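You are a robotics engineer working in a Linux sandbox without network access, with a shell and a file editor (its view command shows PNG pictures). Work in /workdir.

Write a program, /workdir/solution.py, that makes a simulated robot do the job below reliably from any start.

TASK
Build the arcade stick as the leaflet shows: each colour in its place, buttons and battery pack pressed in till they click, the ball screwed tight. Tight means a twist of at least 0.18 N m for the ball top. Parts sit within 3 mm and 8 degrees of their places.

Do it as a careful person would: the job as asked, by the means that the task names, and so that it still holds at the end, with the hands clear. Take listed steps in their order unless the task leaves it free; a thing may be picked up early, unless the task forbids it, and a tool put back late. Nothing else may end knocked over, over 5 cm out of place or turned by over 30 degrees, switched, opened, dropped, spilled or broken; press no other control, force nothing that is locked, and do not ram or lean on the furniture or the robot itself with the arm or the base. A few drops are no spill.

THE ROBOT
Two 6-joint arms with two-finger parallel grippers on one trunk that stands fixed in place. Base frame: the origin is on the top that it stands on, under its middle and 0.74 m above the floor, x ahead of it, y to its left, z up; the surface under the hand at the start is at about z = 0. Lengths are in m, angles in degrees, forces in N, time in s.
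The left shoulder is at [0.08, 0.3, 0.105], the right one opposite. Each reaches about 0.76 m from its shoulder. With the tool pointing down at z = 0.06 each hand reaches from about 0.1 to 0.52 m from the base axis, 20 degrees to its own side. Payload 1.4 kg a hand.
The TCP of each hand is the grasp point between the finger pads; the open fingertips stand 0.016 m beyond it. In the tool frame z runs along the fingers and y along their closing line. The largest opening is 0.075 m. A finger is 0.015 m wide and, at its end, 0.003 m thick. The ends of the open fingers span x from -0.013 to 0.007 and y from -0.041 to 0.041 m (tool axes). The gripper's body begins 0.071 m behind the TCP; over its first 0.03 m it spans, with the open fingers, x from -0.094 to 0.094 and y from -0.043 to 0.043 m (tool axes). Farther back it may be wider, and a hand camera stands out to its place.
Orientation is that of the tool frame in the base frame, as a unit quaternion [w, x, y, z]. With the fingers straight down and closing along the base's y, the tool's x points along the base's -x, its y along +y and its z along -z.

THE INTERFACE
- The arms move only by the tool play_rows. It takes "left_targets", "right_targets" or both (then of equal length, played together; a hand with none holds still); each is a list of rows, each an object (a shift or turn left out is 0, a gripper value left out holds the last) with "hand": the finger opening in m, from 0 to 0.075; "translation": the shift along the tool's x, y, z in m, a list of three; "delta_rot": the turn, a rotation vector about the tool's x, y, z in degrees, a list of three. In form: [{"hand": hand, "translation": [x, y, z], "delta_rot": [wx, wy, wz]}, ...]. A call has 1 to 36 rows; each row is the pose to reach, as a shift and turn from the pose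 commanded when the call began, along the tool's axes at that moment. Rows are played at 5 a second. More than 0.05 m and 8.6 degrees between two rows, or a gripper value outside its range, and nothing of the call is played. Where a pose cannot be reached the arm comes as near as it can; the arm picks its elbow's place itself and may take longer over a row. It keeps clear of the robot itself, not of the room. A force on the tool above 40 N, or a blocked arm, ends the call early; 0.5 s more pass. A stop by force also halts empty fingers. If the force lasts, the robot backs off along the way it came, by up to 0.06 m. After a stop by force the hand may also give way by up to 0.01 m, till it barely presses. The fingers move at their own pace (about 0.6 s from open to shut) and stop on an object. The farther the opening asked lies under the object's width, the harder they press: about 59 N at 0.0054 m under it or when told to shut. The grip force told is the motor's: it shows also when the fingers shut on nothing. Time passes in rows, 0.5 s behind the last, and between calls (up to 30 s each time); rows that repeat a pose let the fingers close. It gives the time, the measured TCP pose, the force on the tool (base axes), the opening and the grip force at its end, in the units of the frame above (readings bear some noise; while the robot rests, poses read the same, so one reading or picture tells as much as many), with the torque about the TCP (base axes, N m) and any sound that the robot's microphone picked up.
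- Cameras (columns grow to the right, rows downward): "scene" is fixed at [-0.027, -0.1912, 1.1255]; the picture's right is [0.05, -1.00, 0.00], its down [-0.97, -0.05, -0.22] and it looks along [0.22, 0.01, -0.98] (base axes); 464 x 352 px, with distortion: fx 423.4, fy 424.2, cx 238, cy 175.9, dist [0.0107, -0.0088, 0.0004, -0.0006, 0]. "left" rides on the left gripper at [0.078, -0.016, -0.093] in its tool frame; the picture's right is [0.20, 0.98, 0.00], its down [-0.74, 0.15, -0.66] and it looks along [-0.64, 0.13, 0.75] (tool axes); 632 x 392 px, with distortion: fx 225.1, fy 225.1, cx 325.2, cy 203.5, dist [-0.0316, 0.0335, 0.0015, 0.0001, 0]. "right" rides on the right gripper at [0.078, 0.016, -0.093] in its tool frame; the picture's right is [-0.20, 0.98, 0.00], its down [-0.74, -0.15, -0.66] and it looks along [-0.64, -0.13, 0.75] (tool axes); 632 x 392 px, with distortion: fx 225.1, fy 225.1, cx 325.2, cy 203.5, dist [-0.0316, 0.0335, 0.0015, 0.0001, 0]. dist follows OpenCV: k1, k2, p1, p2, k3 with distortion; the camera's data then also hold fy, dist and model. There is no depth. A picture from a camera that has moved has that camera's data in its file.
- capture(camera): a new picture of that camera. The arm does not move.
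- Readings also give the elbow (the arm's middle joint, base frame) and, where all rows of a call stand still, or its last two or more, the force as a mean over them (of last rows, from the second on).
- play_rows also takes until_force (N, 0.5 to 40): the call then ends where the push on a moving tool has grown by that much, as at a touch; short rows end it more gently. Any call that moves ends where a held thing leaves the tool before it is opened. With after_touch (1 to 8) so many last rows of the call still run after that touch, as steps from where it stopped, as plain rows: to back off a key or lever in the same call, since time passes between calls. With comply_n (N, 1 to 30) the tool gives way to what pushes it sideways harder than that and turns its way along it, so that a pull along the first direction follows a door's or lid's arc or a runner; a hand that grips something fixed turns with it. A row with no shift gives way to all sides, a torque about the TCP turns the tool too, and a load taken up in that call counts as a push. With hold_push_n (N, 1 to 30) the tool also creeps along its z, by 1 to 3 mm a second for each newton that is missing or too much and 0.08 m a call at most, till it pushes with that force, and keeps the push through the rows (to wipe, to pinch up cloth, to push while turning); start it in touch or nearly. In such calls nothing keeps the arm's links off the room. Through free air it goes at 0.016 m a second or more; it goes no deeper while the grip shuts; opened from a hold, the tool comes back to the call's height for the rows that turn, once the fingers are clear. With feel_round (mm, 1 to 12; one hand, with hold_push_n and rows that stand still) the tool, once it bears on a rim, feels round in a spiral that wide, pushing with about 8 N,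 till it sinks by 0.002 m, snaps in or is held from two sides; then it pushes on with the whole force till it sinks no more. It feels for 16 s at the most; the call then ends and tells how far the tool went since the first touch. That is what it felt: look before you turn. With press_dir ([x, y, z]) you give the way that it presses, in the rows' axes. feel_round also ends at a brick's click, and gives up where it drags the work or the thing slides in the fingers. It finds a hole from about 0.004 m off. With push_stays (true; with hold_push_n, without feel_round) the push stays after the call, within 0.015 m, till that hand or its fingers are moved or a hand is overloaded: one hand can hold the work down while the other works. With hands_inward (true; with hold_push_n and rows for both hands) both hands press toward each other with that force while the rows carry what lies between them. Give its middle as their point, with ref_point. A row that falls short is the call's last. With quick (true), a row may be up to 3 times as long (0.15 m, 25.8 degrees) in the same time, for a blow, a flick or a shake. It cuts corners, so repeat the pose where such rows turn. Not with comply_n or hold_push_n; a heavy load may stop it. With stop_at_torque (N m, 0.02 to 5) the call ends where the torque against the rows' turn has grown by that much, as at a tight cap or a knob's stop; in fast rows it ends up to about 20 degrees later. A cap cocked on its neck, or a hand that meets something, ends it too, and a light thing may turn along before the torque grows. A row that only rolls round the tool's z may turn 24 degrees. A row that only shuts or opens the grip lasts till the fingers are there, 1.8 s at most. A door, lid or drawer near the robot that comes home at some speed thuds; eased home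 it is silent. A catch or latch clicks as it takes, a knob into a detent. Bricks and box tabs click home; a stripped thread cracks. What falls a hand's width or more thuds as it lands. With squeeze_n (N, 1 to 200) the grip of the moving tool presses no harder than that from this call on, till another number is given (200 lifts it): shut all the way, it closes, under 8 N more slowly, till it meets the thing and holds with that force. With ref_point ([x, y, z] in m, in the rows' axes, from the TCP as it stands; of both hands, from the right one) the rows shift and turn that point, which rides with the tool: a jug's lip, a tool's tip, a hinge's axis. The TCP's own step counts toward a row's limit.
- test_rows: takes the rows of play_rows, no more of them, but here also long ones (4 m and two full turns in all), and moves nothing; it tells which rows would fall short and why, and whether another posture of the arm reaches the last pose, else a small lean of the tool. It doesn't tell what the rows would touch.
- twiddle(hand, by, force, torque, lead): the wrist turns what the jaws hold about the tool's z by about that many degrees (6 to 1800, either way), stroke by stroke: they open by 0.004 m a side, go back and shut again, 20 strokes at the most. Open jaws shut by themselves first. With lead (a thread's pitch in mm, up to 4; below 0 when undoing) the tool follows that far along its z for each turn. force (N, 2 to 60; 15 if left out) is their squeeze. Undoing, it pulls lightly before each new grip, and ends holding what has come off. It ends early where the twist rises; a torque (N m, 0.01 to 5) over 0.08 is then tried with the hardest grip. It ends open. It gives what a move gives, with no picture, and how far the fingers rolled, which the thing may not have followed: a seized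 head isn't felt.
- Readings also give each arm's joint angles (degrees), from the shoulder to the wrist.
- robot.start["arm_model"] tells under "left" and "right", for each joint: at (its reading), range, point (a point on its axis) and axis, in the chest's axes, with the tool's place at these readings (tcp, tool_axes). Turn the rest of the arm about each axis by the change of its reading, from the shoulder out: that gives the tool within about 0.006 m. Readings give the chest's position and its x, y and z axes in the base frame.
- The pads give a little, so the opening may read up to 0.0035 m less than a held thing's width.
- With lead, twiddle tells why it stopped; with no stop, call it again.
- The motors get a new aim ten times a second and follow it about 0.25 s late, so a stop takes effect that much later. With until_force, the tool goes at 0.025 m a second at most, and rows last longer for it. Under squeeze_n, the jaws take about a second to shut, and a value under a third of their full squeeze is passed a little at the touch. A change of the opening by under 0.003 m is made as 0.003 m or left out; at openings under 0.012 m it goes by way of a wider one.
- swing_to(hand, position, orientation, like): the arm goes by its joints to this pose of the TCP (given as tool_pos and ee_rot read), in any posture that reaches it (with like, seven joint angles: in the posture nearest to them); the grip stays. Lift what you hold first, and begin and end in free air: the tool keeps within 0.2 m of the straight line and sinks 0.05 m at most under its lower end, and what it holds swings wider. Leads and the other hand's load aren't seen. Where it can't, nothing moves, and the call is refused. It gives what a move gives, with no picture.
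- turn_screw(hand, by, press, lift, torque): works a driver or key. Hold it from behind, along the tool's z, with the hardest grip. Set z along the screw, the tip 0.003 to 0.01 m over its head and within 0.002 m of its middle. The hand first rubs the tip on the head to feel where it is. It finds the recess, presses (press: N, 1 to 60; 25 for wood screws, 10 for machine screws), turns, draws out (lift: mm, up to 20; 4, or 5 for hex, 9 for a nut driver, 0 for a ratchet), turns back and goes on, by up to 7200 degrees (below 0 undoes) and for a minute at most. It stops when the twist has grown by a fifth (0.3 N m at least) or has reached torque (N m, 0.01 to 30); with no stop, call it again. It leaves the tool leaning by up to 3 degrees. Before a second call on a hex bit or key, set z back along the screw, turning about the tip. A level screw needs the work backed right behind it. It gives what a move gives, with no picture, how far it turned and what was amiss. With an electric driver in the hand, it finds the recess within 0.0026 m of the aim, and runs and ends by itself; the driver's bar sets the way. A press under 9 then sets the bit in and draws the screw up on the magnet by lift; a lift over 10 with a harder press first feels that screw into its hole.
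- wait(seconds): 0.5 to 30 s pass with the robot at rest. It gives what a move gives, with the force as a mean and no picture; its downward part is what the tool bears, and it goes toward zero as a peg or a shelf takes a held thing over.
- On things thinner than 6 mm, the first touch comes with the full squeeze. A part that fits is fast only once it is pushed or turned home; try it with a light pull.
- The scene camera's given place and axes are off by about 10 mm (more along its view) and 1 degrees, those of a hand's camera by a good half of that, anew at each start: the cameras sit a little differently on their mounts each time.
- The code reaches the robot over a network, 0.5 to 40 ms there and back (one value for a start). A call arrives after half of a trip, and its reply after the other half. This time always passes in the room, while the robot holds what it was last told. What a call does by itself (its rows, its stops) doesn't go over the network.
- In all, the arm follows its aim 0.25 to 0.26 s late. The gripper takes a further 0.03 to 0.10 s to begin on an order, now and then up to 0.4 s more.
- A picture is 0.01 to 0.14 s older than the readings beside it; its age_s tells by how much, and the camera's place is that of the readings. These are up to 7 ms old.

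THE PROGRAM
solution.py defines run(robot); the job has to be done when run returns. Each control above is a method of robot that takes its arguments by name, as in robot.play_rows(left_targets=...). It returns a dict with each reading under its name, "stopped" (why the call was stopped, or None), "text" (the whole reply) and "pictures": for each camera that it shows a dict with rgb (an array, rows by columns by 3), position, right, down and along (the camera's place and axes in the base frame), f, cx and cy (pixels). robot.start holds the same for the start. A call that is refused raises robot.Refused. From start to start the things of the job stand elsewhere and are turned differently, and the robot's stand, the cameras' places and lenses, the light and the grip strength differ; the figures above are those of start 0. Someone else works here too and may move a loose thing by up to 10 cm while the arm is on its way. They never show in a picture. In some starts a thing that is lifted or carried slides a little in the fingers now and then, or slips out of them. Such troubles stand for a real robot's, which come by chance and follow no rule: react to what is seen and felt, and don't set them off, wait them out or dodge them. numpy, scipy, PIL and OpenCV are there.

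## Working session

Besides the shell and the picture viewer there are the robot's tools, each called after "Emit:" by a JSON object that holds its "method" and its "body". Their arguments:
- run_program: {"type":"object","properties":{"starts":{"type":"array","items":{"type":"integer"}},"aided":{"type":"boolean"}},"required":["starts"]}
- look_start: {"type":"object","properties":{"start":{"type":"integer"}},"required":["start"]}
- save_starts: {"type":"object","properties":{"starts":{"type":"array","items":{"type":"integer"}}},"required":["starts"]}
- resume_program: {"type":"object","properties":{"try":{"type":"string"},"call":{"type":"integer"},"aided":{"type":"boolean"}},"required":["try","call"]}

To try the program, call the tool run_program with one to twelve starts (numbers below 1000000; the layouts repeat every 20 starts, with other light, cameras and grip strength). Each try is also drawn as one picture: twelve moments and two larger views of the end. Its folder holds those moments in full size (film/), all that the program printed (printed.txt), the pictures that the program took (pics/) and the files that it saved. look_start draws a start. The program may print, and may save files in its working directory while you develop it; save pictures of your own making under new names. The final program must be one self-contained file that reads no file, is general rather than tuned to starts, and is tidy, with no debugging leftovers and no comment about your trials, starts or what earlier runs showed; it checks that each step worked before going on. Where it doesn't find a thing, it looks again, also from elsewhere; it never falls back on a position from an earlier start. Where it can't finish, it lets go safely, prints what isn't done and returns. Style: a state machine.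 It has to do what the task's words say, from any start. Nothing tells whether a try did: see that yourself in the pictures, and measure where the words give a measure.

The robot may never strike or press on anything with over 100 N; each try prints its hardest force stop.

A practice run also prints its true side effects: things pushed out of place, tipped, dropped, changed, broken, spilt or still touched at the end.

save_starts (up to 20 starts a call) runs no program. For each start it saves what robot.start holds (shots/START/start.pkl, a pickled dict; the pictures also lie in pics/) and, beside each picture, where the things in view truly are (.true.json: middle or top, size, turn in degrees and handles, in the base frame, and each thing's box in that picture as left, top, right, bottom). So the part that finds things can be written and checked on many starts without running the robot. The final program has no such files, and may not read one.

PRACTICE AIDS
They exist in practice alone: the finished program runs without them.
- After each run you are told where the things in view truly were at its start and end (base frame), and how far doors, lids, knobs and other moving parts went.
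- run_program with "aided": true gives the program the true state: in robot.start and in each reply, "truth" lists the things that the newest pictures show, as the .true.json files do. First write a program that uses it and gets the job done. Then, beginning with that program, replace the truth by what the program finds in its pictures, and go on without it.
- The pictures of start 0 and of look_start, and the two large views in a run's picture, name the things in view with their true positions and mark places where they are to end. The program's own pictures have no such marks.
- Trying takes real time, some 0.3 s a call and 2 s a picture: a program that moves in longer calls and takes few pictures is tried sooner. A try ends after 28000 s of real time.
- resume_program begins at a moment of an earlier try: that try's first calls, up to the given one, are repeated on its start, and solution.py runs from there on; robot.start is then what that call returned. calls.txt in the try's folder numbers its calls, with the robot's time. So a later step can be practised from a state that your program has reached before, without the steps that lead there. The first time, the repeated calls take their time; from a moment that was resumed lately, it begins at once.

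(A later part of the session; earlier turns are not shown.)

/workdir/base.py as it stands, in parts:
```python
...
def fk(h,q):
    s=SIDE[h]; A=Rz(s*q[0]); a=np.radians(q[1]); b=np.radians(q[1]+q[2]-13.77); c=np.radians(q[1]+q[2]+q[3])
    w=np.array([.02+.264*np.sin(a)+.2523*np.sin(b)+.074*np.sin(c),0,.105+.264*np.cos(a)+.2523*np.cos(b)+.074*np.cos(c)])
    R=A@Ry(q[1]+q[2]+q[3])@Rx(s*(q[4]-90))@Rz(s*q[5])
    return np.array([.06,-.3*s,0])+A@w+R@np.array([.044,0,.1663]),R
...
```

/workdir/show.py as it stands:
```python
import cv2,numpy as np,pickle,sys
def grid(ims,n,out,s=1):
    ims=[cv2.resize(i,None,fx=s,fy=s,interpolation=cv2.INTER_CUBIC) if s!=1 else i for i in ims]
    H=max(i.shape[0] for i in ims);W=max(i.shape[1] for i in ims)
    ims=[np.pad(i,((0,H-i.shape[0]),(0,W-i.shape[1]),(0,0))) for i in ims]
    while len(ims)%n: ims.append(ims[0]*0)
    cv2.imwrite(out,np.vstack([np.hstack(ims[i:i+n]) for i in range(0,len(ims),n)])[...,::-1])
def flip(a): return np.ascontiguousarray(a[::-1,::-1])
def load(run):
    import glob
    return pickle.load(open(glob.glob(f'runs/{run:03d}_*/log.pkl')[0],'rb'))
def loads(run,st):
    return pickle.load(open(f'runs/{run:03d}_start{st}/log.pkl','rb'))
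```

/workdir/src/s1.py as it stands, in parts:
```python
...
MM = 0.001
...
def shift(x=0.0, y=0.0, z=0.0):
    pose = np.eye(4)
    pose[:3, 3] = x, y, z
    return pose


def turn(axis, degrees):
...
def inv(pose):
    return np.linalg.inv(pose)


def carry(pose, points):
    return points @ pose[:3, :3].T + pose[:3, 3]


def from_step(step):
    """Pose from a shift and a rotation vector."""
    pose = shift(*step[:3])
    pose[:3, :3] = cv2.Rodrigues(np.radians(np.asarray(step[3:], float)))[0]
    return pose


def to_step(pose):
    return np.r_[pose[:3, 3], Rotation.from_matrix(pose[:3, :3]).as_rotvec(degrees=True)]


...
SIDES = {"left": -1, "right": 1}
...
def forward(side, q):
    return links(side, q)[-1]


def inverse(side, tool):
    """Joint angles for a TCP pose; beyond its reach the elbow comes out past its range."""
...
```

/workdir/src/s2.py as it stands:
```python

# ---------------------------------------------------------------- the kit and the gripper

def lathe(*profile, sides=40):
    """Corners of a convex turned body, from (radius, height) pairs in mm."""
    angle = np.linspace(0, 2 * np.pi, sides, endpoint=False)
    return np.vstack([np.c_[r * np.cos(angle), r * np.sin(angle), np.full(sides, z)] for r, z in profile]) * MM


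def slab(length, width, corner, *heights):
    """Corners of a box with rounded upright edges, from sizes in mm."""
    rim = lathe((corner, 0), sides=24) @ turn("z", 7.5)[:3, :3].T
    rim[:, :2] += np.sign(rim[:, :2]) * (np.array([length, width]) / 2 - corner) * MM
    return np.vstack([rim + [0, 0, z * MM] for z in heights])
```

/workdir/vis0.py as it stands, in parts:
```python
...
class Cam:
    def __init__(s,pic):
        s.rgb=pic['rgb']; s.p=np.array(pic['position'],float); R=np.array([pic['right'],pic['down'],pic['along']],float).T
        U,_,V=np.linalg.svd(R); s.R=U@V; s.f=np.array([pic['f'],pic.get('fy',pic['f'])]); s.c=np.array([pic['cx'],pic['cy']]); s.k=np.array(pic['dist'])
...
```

View /workdir/v/a.png

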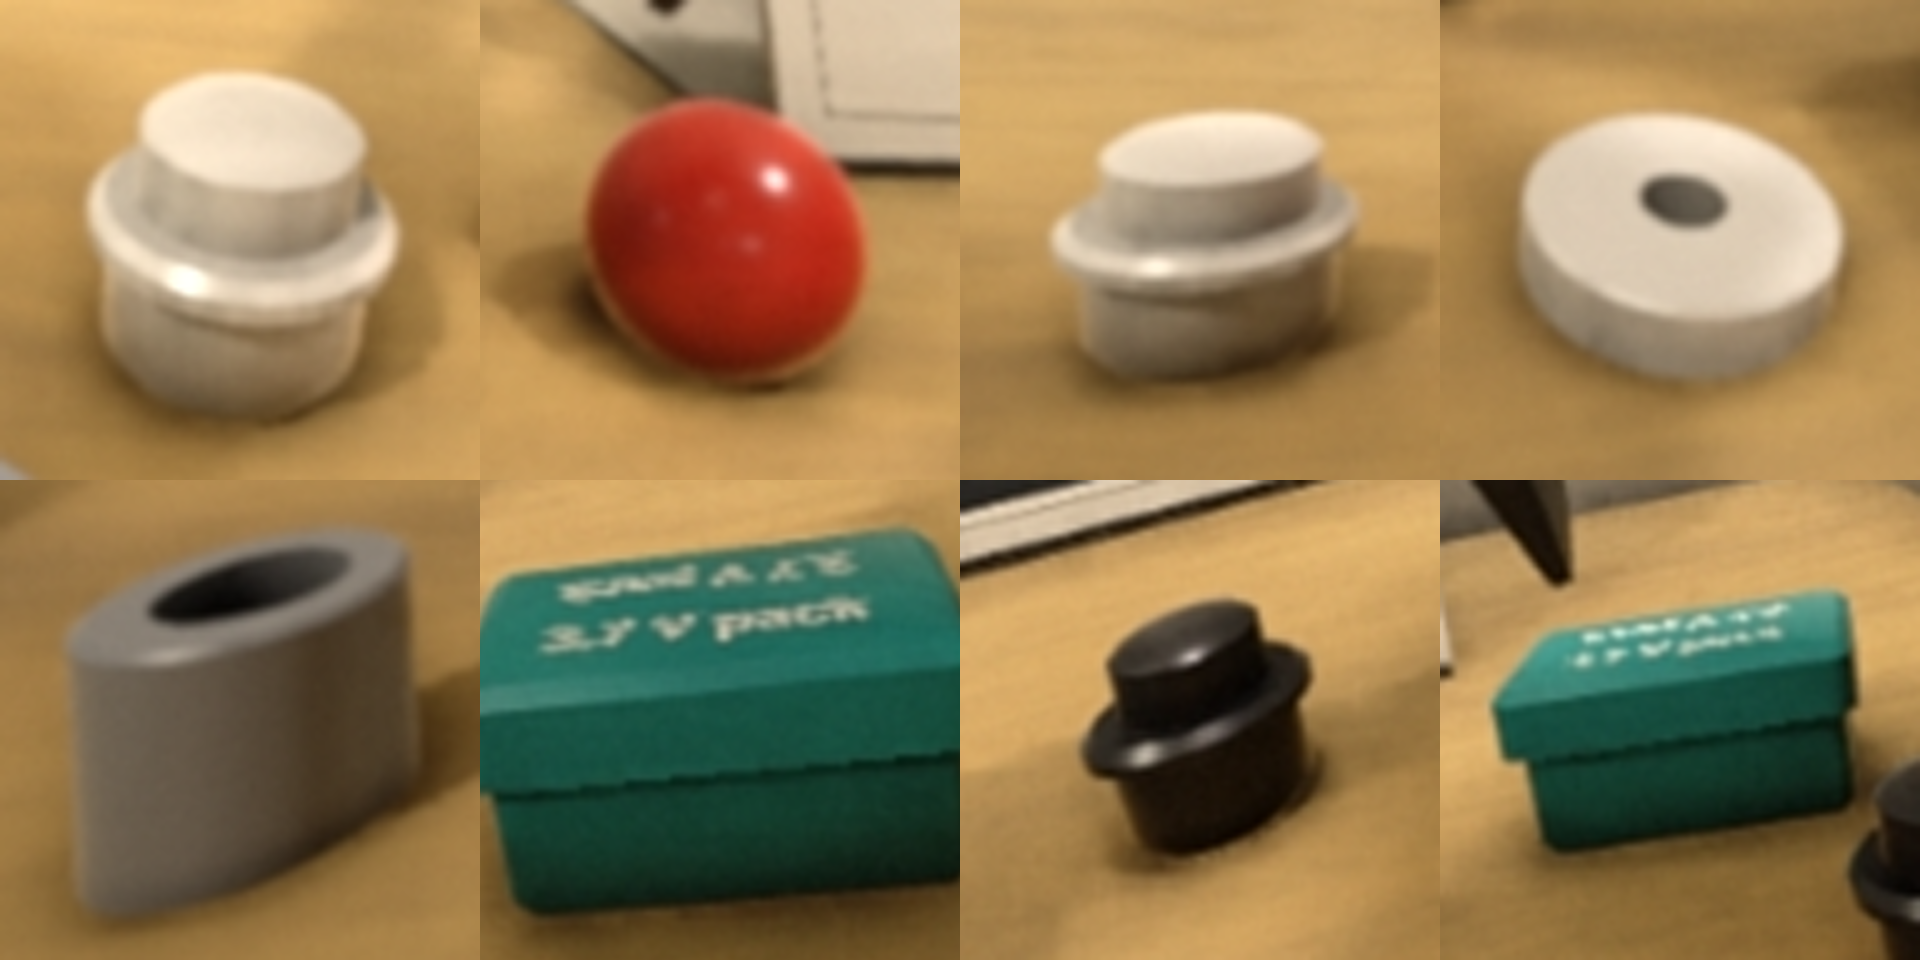

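```bash
cd /workdir && cat >> src/s2.py <<'E'
@dataclass(frozen=True, eq=False)
class Kind:
    """Shape of a part and how to hold it; its frame is at the middle of its underside."""
    pieces: tuple       # convex pieces
    width: float        # between the jaws
    tips: float         # height of the fingertips on the part
    sunk: float = 0.0   # depth of its underside below the panel when it is home

    @property
    def height(self):
        return max(piece[:, 2].max() for piece in self.pieces)

    @property
    def radius(self):
        return max(np.hypot(piece[:, 0], piece[:, 1]).max() for piece in self.pieces)


def button(body, flange, plunger):
    pieces = (lathe((body - 1.2, 0), (body, 2), (body, 16)),
              lathe((flange, 16), (flange, 18), (flange - 1.2, 19.3)),
              lathe((plunger, 19), (plunger, 27.5), (plunger / 2, 28.6)))
    return Kind(pieces, 2 * plunger * MM, 20.5 * MM, 16 * MM)


BIG_BUTTON, SMALL_BUTTON = button(14.5, 17, 12.2), button(11.5, 14, 9.2)
PACK = Kind((slab(56, 30, 1, 0, 20), np.vstack([slab(62, 36, 1, 20, 30), slab(58, 32, 1, 32)])), 36 * MM, 22.5 * MM, 20 * MM)
COVER = Kind((lathe((18, 0), (18, 7), (6, 8)),), 36 * MM, 2 * MM)
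SLEEVE = Kind((lathe((8.3, 0), (8.3, 22)),), 16.6 * MM, 9 * MM, -8 * MM)
BALL = Kind((lathe(*[(17.5 * np.cos(a), 13.5 + 17.5 * np.sin(a)) for a in np.radians(np.arange(-50, 90, 10))]),),
            35 * MM, 4 * MM, -30 * MM)

# The case's frame is at the middle of its panel, x to the player's right.
PANEL_HEIGHT, PANEL_THICKNESS = 48 * MM, 3 * MM
PANEL = slab(300, 180, 14, 0)
SHAFT = (-95, -22)
SHAFT_LENGTH = 40 * MM
SHAFT_BODY = lathe((4.5, 0), (4.5, SHAFT_LENGTH / MM), sides=16) + np.r_[SHAFT, 0] * MM

# The leaflet's steps: name, kind, colour and place on the panel in mm.
LEAFLET = (
    ("red button", BIG_BUTTON, "red", (-12, 4)),
    ("yellow button", BIG_BUTTON, "yellow", (32, 14)),
    ("green button", BIG_BUTTON, "green", (76, 14)),
    ("blue button", BIG_BUTTON, "blue", (120, 8)),
    ("orange button", BIG_BUTTON, "orange", (-12, -42)),
    ("white button", BIG_BUTTON, "white", (32, -32)),
    ("purple button", BIG_BUTTON, "purple", (76, -32)),
    ("pink button", BIG_BUTTON, "pink", (120, -38)),
    ("battery pack", PACK, "teal", (-75, 56)),
    ("select button", SMALL_BUTTON, "black", (62, 63)),
    ("start button", SMALL_BUTTON, "black", (108, 63)),
    ("dust cover", COVER, "white", SHAFT),
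    ("sleeve", SLEEVE, "grey", SHAFT),
    ("ball top", BALL, "red", SHAFT),
)
HOLES = {BIG_BUTTON: lathe((15, 0), sides=24), SMALL_BUTTON: lathe((12, 0), sides=20), PACK: slab(57, 31, 0.5, 0)}

# One finger in the tool frame, y counted from its pad.
TIP = 16 * MM
FINGER = np.array([[7, 0, 16], [7, 2.35, 16], [7.75, 6.92, -11.5], [8.36, 18.4, -40],
                   [-5.15, -0.1, 16], [-41.3, 1.6, -25], [-5.15, 2.35, 16]]) * MM
FINGER_ROOT = np.array([[8, 0, -11.5], [8, 7, -11.5], [-29, 0, -11.5], [-29, 7, -11.5],
                        [10, -1, -58], [10, 26, -48], [10, 26, -58], [-75, 0, -62], [-75, 26, -62]]) * MM
PALM = np.array(list(itertools.product((-94, -8), (-58, 58), (-62, -130)))) * MM


def fingers(opening):
    """Convex pieces of both fingers in the tool frame."""
    point = np.vstack([FINGER[[0, 1, 4, 6]], FINGER_ROOT[:4]])
    return [(piece + [0, opening / 2, 0]) * [1, sign, 1] for piece in (point, FINGER_ROOT) for sign in (-1, 1)]


def camera_mount(side):
    """Nominal pose of a hand's camera in its tool frame."""
    axes = np.array([[-0.2 * side, 0.98, 0], [-0.7395, -0.151 * side, -0.656], [-0.643, -0.1325 * side, 0.754]])
    pose = shift(0.0776, 0.016 * side, -0.0938)
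    pose[:3, :3] = Rotation.from_matrix(axes.T).as_matrix()
    return pose

E
cat > src/s3.py <<'E'

# ---------------------------------------------------------------- pictures

class View:
    """A picture, its colours divided by the table's, with the lens and the pose of its camera."""

    def __init__(self, picture, wood=None):
        self.focal = np.array([picture["f"], picture.get("fy", picture["f"])])
        self.centre = np.array([picture["cx"], picture["cy"]])
        self.dist = np.array(picture.get("dist", np.zeros(5)), float)
        self.pose = shift(*picture["position"])
        axes = np.array([picture["right"], picture["down"], picture["along"]], float)
        self.pose[:3, :3] = Rotation.from_matrix(axes.T).as_matrix()
        rgb = cv2.GaussianBlur(picture["rgb"].astype(np.float32), (0, 0), 0.7)
        self.wood = table_colour(rgb) if wood is None else wood
        self.rgb = rgb / self.wood
        self.hidden = np.zeros(rgb.shape[:2], np.uint8)

    def pixels(self, points):
        """Pixels of points in the camera's frame; those behind it land far outside."""
        depth = np.maximum(points[..., 2], 1e-3)
        x, y = points[..., 0] / depth, points[..., 1] / depth
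        k1, k2, p1, p2, k3 = self.dist
        r2 = np.minimum(x * x + y * y, 3.5)
        gain = 1 + r2 * (k1 + r2 * (k2 + r2 * k3))
        xy = np.clip(x * y, -2, 2)
        bent = np.stack([x * gain + 2 * p1 * xy + p2 * (r2 + 2 * np.minimum(x * x, r2)),
                         y * gain + 2 * p2 * xy + p1 * (r2 + 2 * np.minimum(y * y, r2))], -1)
        return np.clip(bent * self.focal + self.centre, -4000, 4000)

    def project(self, points):
        return self.pixels(carry(inv(self.pose), points))

    def on_level(self, pixel, height):
        """Where the ray of a pixel meets a level plane, or None."""
        lens = np.array([[self.focal[0], 0, self.centre[0]], [0, self.focal[1], self.centre[1]], [0, 0, 1]])
        ray = self.pose[:3, :3] @ np.r_[cv2.undistortPoints(np.array([[pixel]], float), lens, self.dist).ravel(), 1]
        if ray[2] > -0.2 * np.linalg.norm(ray):
            return None
        return self.pose[:3, 3] + ray * (height - self.pose[2, 3]) / ray[2]

    def covered(self, pieces, grow=0):
        """Mask of convex pieces given in the camera's frame."""
        mask = np.zeros_like(self.hidden)
        for piece in pieces:
            if piece[:, 2].min() > 0.01:
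                hull = cv2.convexHull(self.pixels(piece).astype(np.float32))
                cv2.fillConvexPoly(mask, np.round(hull * 16).astype(np.int32), 1, shift=4)
        return cv2.dilate(mask, disc(grow)) if grow else mask


def disc(radius):
    return cv2.getStructuringElement(cv2.MORPH_ELLIPSE, (2 * radius + 1,) * 2)


def sample(image, pixels, outside=None):
    """Values of an image at an array of pixels; beyond its rim the given value, else the rim's."""
    flat = pixels.reshape(-1, 2).astype(np.float32)
    grid = np.pad(flat, ((0, -len(flat) % 256 + 256), (0, 0))).reshape(-1, 256, 2)
    values = cv2.remap(image, grid, None, cv2.INTER_NEAREST if image.dtype == np.uint8 else cv2.INTER_LINEAR,
                       borderMode=cv2.BORDER_REPLICATE if outside is None else cv2.BORDER_CONSTANT, borderValue=outside or 0)
    return values.reshape((-1,) + image.shape[2:])[:len(flat)].reshape(pixels.shape[:-1] + image.shape[2:])


def table_colour(rgb):
    """The usual colour of the wooden top: the commonest of the picture's warm colours."""
    pixels = rgb[::3, ::3].reshape(-1, 3) + 1
    warmth, redness = np.log(pixels[:, 0] / pixels[:, 2]), np.log(pixels[:, 0] / pixels[:, 1])
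    wooden = (warmth > 0.5) & (warmth < 1.5) & (redness > 0.08) & (redness < 0.5) & (pixels[:, 1] > 50)
    return np.median(pixels[wooden] if wooden.sum() > 200 else pixels, axis=0).astype(np.float32)


# ---------------------------------------------------------------- fitting outlines
# An outline is an array of edge points, each with four vectors: its place, the way along the edge,
# the way out of the thing, and the mix of colours that is higher inside than outside.

DARK = -np.ones(3) / 3
NOT_RED = np.array([-1.0, 0, 0])


def edge(start, end, count, outward, tone):
    places = start + np.outer((np.arange(count) + 0.5) / count, end - start)
    return np.stack(np.broadcast_arrays(places, end - start, outward, tone), 1)


def loop(corners, spacing, tone):
    """Evenly spread edge points round a convex polygon."""
    sides = np.roll(corners, -1, 0) - corners
    lengths = np.linalg.norm(sides, axis=1)
    ends = np.cumsum(lengths)
    along = np.linspace(0, ends[-1], max(12, int(ends[-1] / spacing)), endpoint=False)
    side = np.searchsorted(ends, along, side="right")
    places = corners[side] + sides[side] * (1 - (ends[side] - along) / lengths[side])[:, None]
    return np.stack(np.broadcast_arrays(places, sides[side], places - corners.mean(0), tone), 1)


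def silhouette(pose, piece, spacing, tone):
    """Outline of a convex piece at a pose in the camera's frame."""
    seen = carry(pose, piece)
    if seen[:, 2].min() < 0.01:
        return np.zeros((0, 4, 3))
    hull = cv2.convexHull((1000 * seen[:, :2] / seen[:, 2:]).astype(np.float32), returnPoints=False)
    return loop(piece[hull.ravel()], spacing, tone)


def in_picture(view, pose, outline, pieces):
    """The visible points of an outline, with their pixels and outward normals."""
    places, along, outward = (outline[:, i] for i in range(3))
    pixels = view.pixels(carry(pose, places))
    along, outward = (view.pixels(carry(pose, places + 1e-4 * way / np.linalg.norm(way, axis=1)[:, None])) - pixels
                      for way in (along, outward))
    normals = along[:, ::-1] * [1, -1] / (np.linalg.norm(along, axis=1)[:, None] + 1e-12)
    normals *= np.sign((normals * outward).sum(1))[:, None]
    visible = (sample(view.hidden, pixels + 3 * normals, 1) == 0) & (sample(view.hidden, pixels - 3 * normals, 1) == 0)
    if pieces:
        visible &= sample(view.covered([carry(pose, piece) for piece in pieces]), pixels + 2 * normals) == 0
    return outline[visible], pixels[visible], normals[visible]


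def nearest_edges(view, pixels, normals, tones, reach):
    """Offset along each normal to the most telling edge, and whether there is one."""
    step = 0.5 if reach < 7 else 1.0
    offsets = np.arange(-reach - 4 * step, reach + 4.5 * step, step)
    beside = np.array([-1.0, 0, 1])[:, None] * (normals[:, None, None, ::-1] * [1, -1])
    profiles = sample(view.rgb, pixels[:, None, None] + offsets[:, None, None] * normals[:, None, None] + beside).mean(2)
    drop = -ndimage.gaussian_filter1d((profiles * tones[:, None]).sum(2), 1.3, axis=1, order=1, mode="nearest") / step
    before, here, after, offsets = drop[:, 2:-4], drop[:, 3:-3], drop[:, 4:-2], offsets[3:-3]
    peaks = np.where((here >= before) & (here >= after) & (here > 0.01), here, 0)
    best = (np.sqrt(peaks) * np.exp(-0.5 * (offsets / reach) ** 2)).argmax(1)
    a, b, c, peak = (values[np.arange(len(best)), best] for values in (before, here, after, peaks))
    return offsets[best] + step * np.clip((a - c) / (2 * (a - 2 * b + c) - 1e-9), -1, 1), peak > 0


@dataclass
class Fit:
    pose: np.ndarray    # in the camera's frame
    hits: int           # outline points that lie on an edge of the picture
    share: float        # their share of the visible ones
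    doubt: np.ndarray   # standard error of each degree of freedom


def fit_outline(sights, expected, leeway, reaches, start=None):
    """Pose in the camera's frame that lays outlines on the edges of pictures.

    sights: pairs of a view and a function that gives the outline and the hiding pieces at a pose.
    leeway: how far the pose may well differ from the expected one, along and about its own axes.
    """
    pose = expected if start is None else start
    leeway, nudges = np.asarray(leeway, float), np.diag([1e-5] * 3 + [1e-2] * 3)
    stiffness, misses, seen = np.diag(leeway ** -2), np.zeros(0), 0
    for reach in reaches:
        matches, seen = [], 0
        for view, model in sights:
            outline, pixels, normals = in_picture(view, pose, *model(pose))
            if len(outline):
                offsets, found = nearest_edges(view, pixels, normals, outline[:, 3], reach)
                matches.append((view, outline[found, 0], (pixels + offsets[:, None] * normals)[found], normals[found]))
                seen += len(outline)
        if not matches:
            return Fit(pose, 0, 0.0, leeway)

        def miss(trial):
            return np.concatenate([((view.pixels(carry(trial, places)) - targets) * normals).sum(1)
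                                   for view, places, targets, normals in matches])

        misses = miss(pose)
        slopes = np.stack([(miss(pose @ from_step(nudge)) - misses) / nudge.sum() for nudge in nudges], 1)
        off, step = to_step(inv(expected) @ pose), np.zeros(6)
        for scale in reach * np.array([0.6, 0.4, 0.25, 0.25]):
            weights = 1 / (1 + ((misses + slopes @ step) / scale) ** 2) / (0.5 + scale) ** 2
            stiffness = slopes.T @ (slopes * weights[:, None]) + np.diag(leeway ** -2)
            step = -np.linalg.solve(stiffness, slopes.T @ (weights * misses) + off / leeway ** 2)
        pose = pose @ from_step(step)
        misses = miss(pose)
    hits = int((np.abs(misses) < 0.9).sum())
    return Fit(pose, hits, hits / max(seen, 1), np.sqrt(np.diag(np.linalg.inv(stiffness))))


def likely_poses(sights, expected, spans, counts, gap, how_many):
    """The poses of a grid round the expected one where the outlines show the best contrast."""
    axes = [np.linspace(-span, span, count) if count > 1 else [0.0] for span, count in zip(spans, counts)]
    steps = np.array(list(itertools.product(*axes)))
    poses = np.tile(np.eye(4), (len(steps), 1, 1))
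    poses[:, :3, :3], poses[:, :3, 3] = Rotation.from_rotvec(steps[:, 3:], degrees=True).as_matrix(), steps[:, :3]
    poses = (expected @ poses).astype(np.float32)
    score = np.zeros(len(poses))
    for view, model in sights:
        outline, _, normals = in_picture(view, expected, *model(expected))
        every = 1 + len(outline) // 150
        outline, normals = outline[::every], normals[::every]
        smooth = cv2.GaussianBlur(view.rgb, (0, 0), gap / 2.5)
        pixels = view.pixels(outline[:, 0].astype(np.float32) @ poses[:, :3, :3].transpose(0, 2, 1) + poses[:, None, :3, 3])
        inner, outer = sample(smooth, pixels - gap * normals), sample(smooth, pixels + gap * normals)
        score += np.tanh(((inner - outer) * outline[:, 3]).sum(2) / 0.12).sum(1)
    grid = score.reshape(counts)
    score[(grid < ndimage.maximum_filter(grid, 3)).ravel()] = -np.inf
    return [poses[i].astype(float) for i in np.argsort(-score)[:how_many]]


def finger_model(side, opening):
    """The edges of both fingers that stand out against what lies beyond them."""
    lines = []
    for sign in (-1, 1):
        corners = (FINGER + [0, opening / 2, 0]) * [1, sign, 1]
        spans = [(0, 1, 0.2, 0.8, 2, (0, 0, 1)), (1, 2, 0.05, 0.85, 8, (0, sign, 0)), (2, 3, 0.1, 0.9, 10, (0, sign, 0))]
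        if opening / 2 - 0.016 * sign * side > 0.008 and opening > 0.03:
            spans += [(0, 4, 0.15, 0.85, 4, (0, 0, 1)), (4, 5, 0.05, 0.85, 14, (0, -sign, 0))]
        for a, b, begin, end, count, outward in spans:
            way = corners[b] - corners[a]
            lines.append(edge(corners[a] + begin * way, corners[a] + end * way, count, np.array(outward, float), DARK))
    outline = np.vstack(lines)
    return lambda pose: (outline, [])


def part_model(kind, colour):
    spacing = min(2 * MM, kind.radius / 7)
    return lambda pose: (np.vstack([silhouette(pose, piece, spacing, tone_of(colour)) for piece in kind.pieces]), kind.pieces)


def case_model(parts):
    """The panel's rim, its open holes and the coloured parts that sit in it."""
    rim = loop(PANEL, 8 * MM, NOT_RED)
    holes, seated = [], []
    for part in parts:
        if part.done:
            pieces = part.kind.pieces[1:] if part.kind in HOLES else part.kind.pieces
            seated += [(carry(part.home, piece), part.colour) for piece in pieces]
        elif part.kind in HOLES:
            holes.append(loop(HOLES[part.kind] + np.r_[part.home[:2, 3], 0], 4 * MM, DARK))

    def model(pose):
        lower = rim.copy()
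        facing = np.cross(rim[:, 1], inv(pose)[:3, 3] - rim[:, 0])[:, 2] < 0
        lower[facing, 0, 2] -= PANEL_THICKNESS
        bright = [silhouette(pose, piece, 5 * MM, tone_of(colour)) for piece, colour in seated if colour not in ("black", "grey")]
        return np.vstack([lower] + holes + bright), [piece for piece, _ in seated] + [SHAFT_BODY]

    return model


def fit_mount(side, views):
    """Pose of a hand's camera in its tool frame, from the fingers in pictures given with their openings."""
    sights = [(view, finger_model(side, opening)) for view, opening in views]
    nominal = inv(camera_mount(side))
    starts = likely_poses(sights[:4], nominal, [0.018] * 3 + [0] * 3, [21] * 3 + [1] * 3, 3, 4)
    fits = [fit_outline(sights, nominal, [0.01] * 3 + [0.25] * 3, (6, 4, 3, 2), start) for start in starts]
    return max(fits, key=lambda fit: fit.hits)


def fit_case(view, parts, case, wide):
    """Pose of the case in a hand's view, looked for close to the expected one or widely round it."""
    sights, expected = [(view, case_model(parts))], inv(view.pose) @ case
    leeway = [0.03] * 3 + [4] * 3
    if not wide:
        return fit_outline(sights, expected, leeway, (10, 6, 4, 2.5, 2))
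    starts = likely_poses(sights, expected, [0.05, 0.05, 0.015, 0, 0, 9], [21, 21, 3, 1, 1, 7], 5, 6)
    fits = [fit_outline(sights, expected, leeway, (16, 12, 9, 6, 4, 2.5, 2), start) for start in starts]
    return max(fits, key=lambda fit: fit.hits)

E
cat > src/tmp.py <<'E'
def tone_of(c): return DARK
class Part:
    def __init__(s,name,kind,colour,place):
        s.name,s.kind,s.colour=name,kind,colour; s.home=shift(place[0]*MM,place[1]*MM,-kind.sunk); s.done=False
E
cat src/s1.py src/s2.py src/s3.py src/tmp.py > S.py
cat > t.py <<'E'
from S import *
from show import *
import time,base
np.set_printoptions(suppress=True,linewidth=200,precision=2)
q=np.array([10,20,80,70,80,30.])
for h in SIDES:
    T=forward(SIDES[h],q); p,R=base.fk(h,q); print(abs(T[:3,3]-p).max(),abs(T[:3,:3]-R).max(),inverse(SIDES[h],T))
out=[]
for st in(30,50,70):
    L=loads(5,st)
    for h in SIDES:
        V=[(View(e['pic']),e['r'][h+'_opening']) for e in L if e['kind']=='cap' and e['tag']=='finger' and e['c']==h]
        t=time.time(); f=fit_mount(SIDES[h],V); s=to_step(inv(camera_mount(SIDES[h]))@inv(f.pose))
        f1=fit_mount(SIDES[h],V[:1])
        print(st,h,[o for _,o in V],s*[1e3,1e3,1e3,1,1,1],f.hits,round(f.share,2),to_step(inv(f.pose)@f1.pose)*[1e3,1e3,1e3,1,1,1],round(time.time()-t,1))
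        v,o=V[0 if st==30 else 3]; m=v.covered([carry(f.pose,p) for p in fingers(o)+[PALM]]); im=(v.rgb*v.wood).clip(0,255).astype('u1')
        cv2.drawContours(im,cv2.findContours(m,cv2.RETR_LIST,cv2.CHAIN_APPROX_NONE)[0],-1,(255,0,0),1); out.append(flip(im))
grid(out,3,'v/a.png')
parts=[Part(*x) for x in LEAFLET]
K=[e for e in load(4) if e['kind']=='cap' and e['c']!='scene']
mt={h:fit_mount(SIDES[h],[(View(e['pic']),e['r'][h+'_opening']) for e in K if e['c']==h][:7]) for h in SIDES}
print({h:(m.hits,m.share) for h,m in mt.items()})
case=shift(.263,-.042,.048)@turn('z',-87)
for e in K[:18]:
    h=e['c']; v=View(e['pic']); v.hidden=v.covered([carry(mt[h].pose,p) for p in fingers(e['r'][h+'_opening'])+[PALM]],3)
    t=time.time(); f=fit_case(v,parts,case@shift(.02,-.02)@turn('z',4),True); t=time.time()-t; f2=fit_case(v,parts,v.pose@f.pose@shift(.003,.003),False)
    tool=case@inv(f.pose)@mt[h].pose; rd=v.pose@inv(camera_mount(SIDES[h]))
    print(h,f.hits,round(f.share,2),f.doubt*[1e3,1e3,1e3,1,1,1],(tool[:3,3]-rd[:3,3])*1e3,to_step(tool@inv(rd))[3:],to_step(inv(f.pose)@f2.pose)[:3]*1e3,round(t,1))
E
python t.py
```

```text
2.7755575615628914e-17 2.498001805406602e-16 [10. 20. 80. 70. 80. 30.]
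2.7755575615628914e-17 2.498001805406602e-16 [10. 20. 80. 70. 80. 30.]
30 left [0.0, 0.015, 0.03, 0.0449, 0.0601, 0.075] [ 5.58 -4.66  8.28  0.24 -0.16  0.09] 292 0.88 [-8.39  1.17  9.39  0.1   0.22  0.18] 0.4
30 right [0.0, 0.015, 0.03, 0.0449, 0.0596, 0.0739] [ -0.14  -4.46 -10.77   0.05   0.41   0.34] 294 0.89 [ 1.81  0.73 -3.95 -0.47 -0.03 -0.02] 0.5
50 left [0.0, 0.0149, 0.03, 0.0449, 0.0601, 0.0749] [13.31  3.41 -5.83 -0.04  0.3   0.11] 294 0.89 [-1.73  0.41  0.74 -0.24  0.02 -0.12] 0.6
50 right [0.0, 0.0149, 0.03, 0.0449, 0.0597, 0.0742] [ 1.51 -4.71 -5.93  0.04  0.44  0.04] 289 0.88 [-2.   -0.13  1.06 -0.26 -0.01 -0.28] 0.5
70 left [0.0, 0.015, 0.03, 0.045, 0.06, 0.075] [-9.61 -0.88 -3.24 -0.14  0.05  0.42] 312 0.95 [ 1.92 -0.54 -4.28 -0.19 -0.09  0.27] 0.4
70 right [0.0, 0.015, 0.03, 0.0449, 0.0596, 0.074] [-4.13 -3.59  6.99  0.08  0.25 -0.07] 290 0.88 [-7.65 -1.14  8.38 -0.09  0.05 -0.23] 0.4
{'left': (454, 0.8533834586466166), 'right': (423, 0.7951127819548872)}
right 332 0.99 [0.1  0.07 0.16 0.15 0.08 0.05] [-1.   -0.06  2.51] [ 0.84  0.96 -0.29] [-0. -0.  0.] 0.5
right 279 0.96 [0.09 0.07 0.12 0.13 0.07 0.06] [-0.93 -0.5   2.72] [ 0.79  1.02 -0.29] [0. 0. 0.] 0.6
right 268 0.93 [0.08 0.08 0.12 0.12 0.08 0.06] [-1.6  -0.08  2.73] [0.86 1.12 0.04] [ 0.01  0.01 -0.01] 0.5
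right 250 0.95 [0.09 0.08 0.11 0.1  0.07 0.05] [-0.91 -0.62  1.79] [ 0.41  1.23 -0.33] [-0.  0. -0.] 0.5
right 323 0.98 [0.09 0.09 0.19 0.18 0.11 0.06] [-0.44  0.08  1.62] [ 0.56  1.   -0.32] [-0.  0. -0.] 0.4
right 215 0.94 [0.09 0.09 0.13 0.13 0.08 0.07] [-1.03 -1.28  1.11] [ 0.29  0.95 -0.35] [-0. -0. -0.] 0.3
right 276 0.96 [0.11 0.09 0.11 0.14 0.08 0.06] [-0.59  0.5   2.1 ] [0.7  1.26 0.01] [-0.  0.  0.] 0.3
right 279 0.96 [0.13 0.1  0.14 0.13 0.09 0.07] [-0.08 -0.95  2.64] [ 0.55  1.4  -0.28] [-0.  0. -0.] 0.4
right 266 0.99 [0.09 0.09 0.14 0.16 0.08 0.06] [-0.85  0.3   2.21] [0.71 0.91 0.  ] [-0.  0. -0.] 0.3
left 285 0.9 [0.12 0.09 0.15 0.16 0.08 0.08] [5.55 6.67 1.68] [ 2.06  0.17 -0.9 ] [-0.  0. -0.] 0.4
left 269 0.9 [0.11 0.09 0.14 0.16 0.08 0.08] [4.87 7.72 2.02] [ 2.31  0.39 -0.92] [ 0. -0. -0.] 0.3
left 233 0.94 [0.11 0.09 0.14 0.14 0.09 0.07] [3.07 5.68 1.46] [ 2.38  0.45 -1.2 ] [-0.01 -0.    0.  ] 0.3
left 201 0.91 [0.12 0.08 0.13 0.14 0.1  0.07] [6.09 7.94 1.21] [ 2.4   0.09 -0.96] [-0.  0.  0.] 0.3
left 263 0.92 [0.15 0.1  0.17 0.17 0.1  0.08] [6.22 6.03 1.57] [ 2.19 -0.29 -0.86] [ 0. -0. -0.] 0.4
left 261 0.93 [0.09 0.09 0.1  0.11 0.06 0.07] [3.67 6.55 0.12] [ 2.6   0.33 -1.26] [-0. -0.  0.] 0.3
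left 293 0.93 [0.09 0.08 0.12 0.11 0.07 0.05] [ 5.75  8.63 -0.35] [ 2.58  0.25 -0.95] [-0.  0.  0.] 0.3
right 314 0.98 [0.09 0.07 0.14 0.15 0.08 0.05] [-0.76 -0.39  2.59] [ 0.79  1.   -0.3 ] [-0.  0. -0.] 0.3
right 314 0.98 [0.09 0.07 0.14 0.15 0.08 0.05] [-0.93 -0.27  2.63] [ 0.82  0.97 -0.3 ] [-0.  0. -0.] 0.3
```

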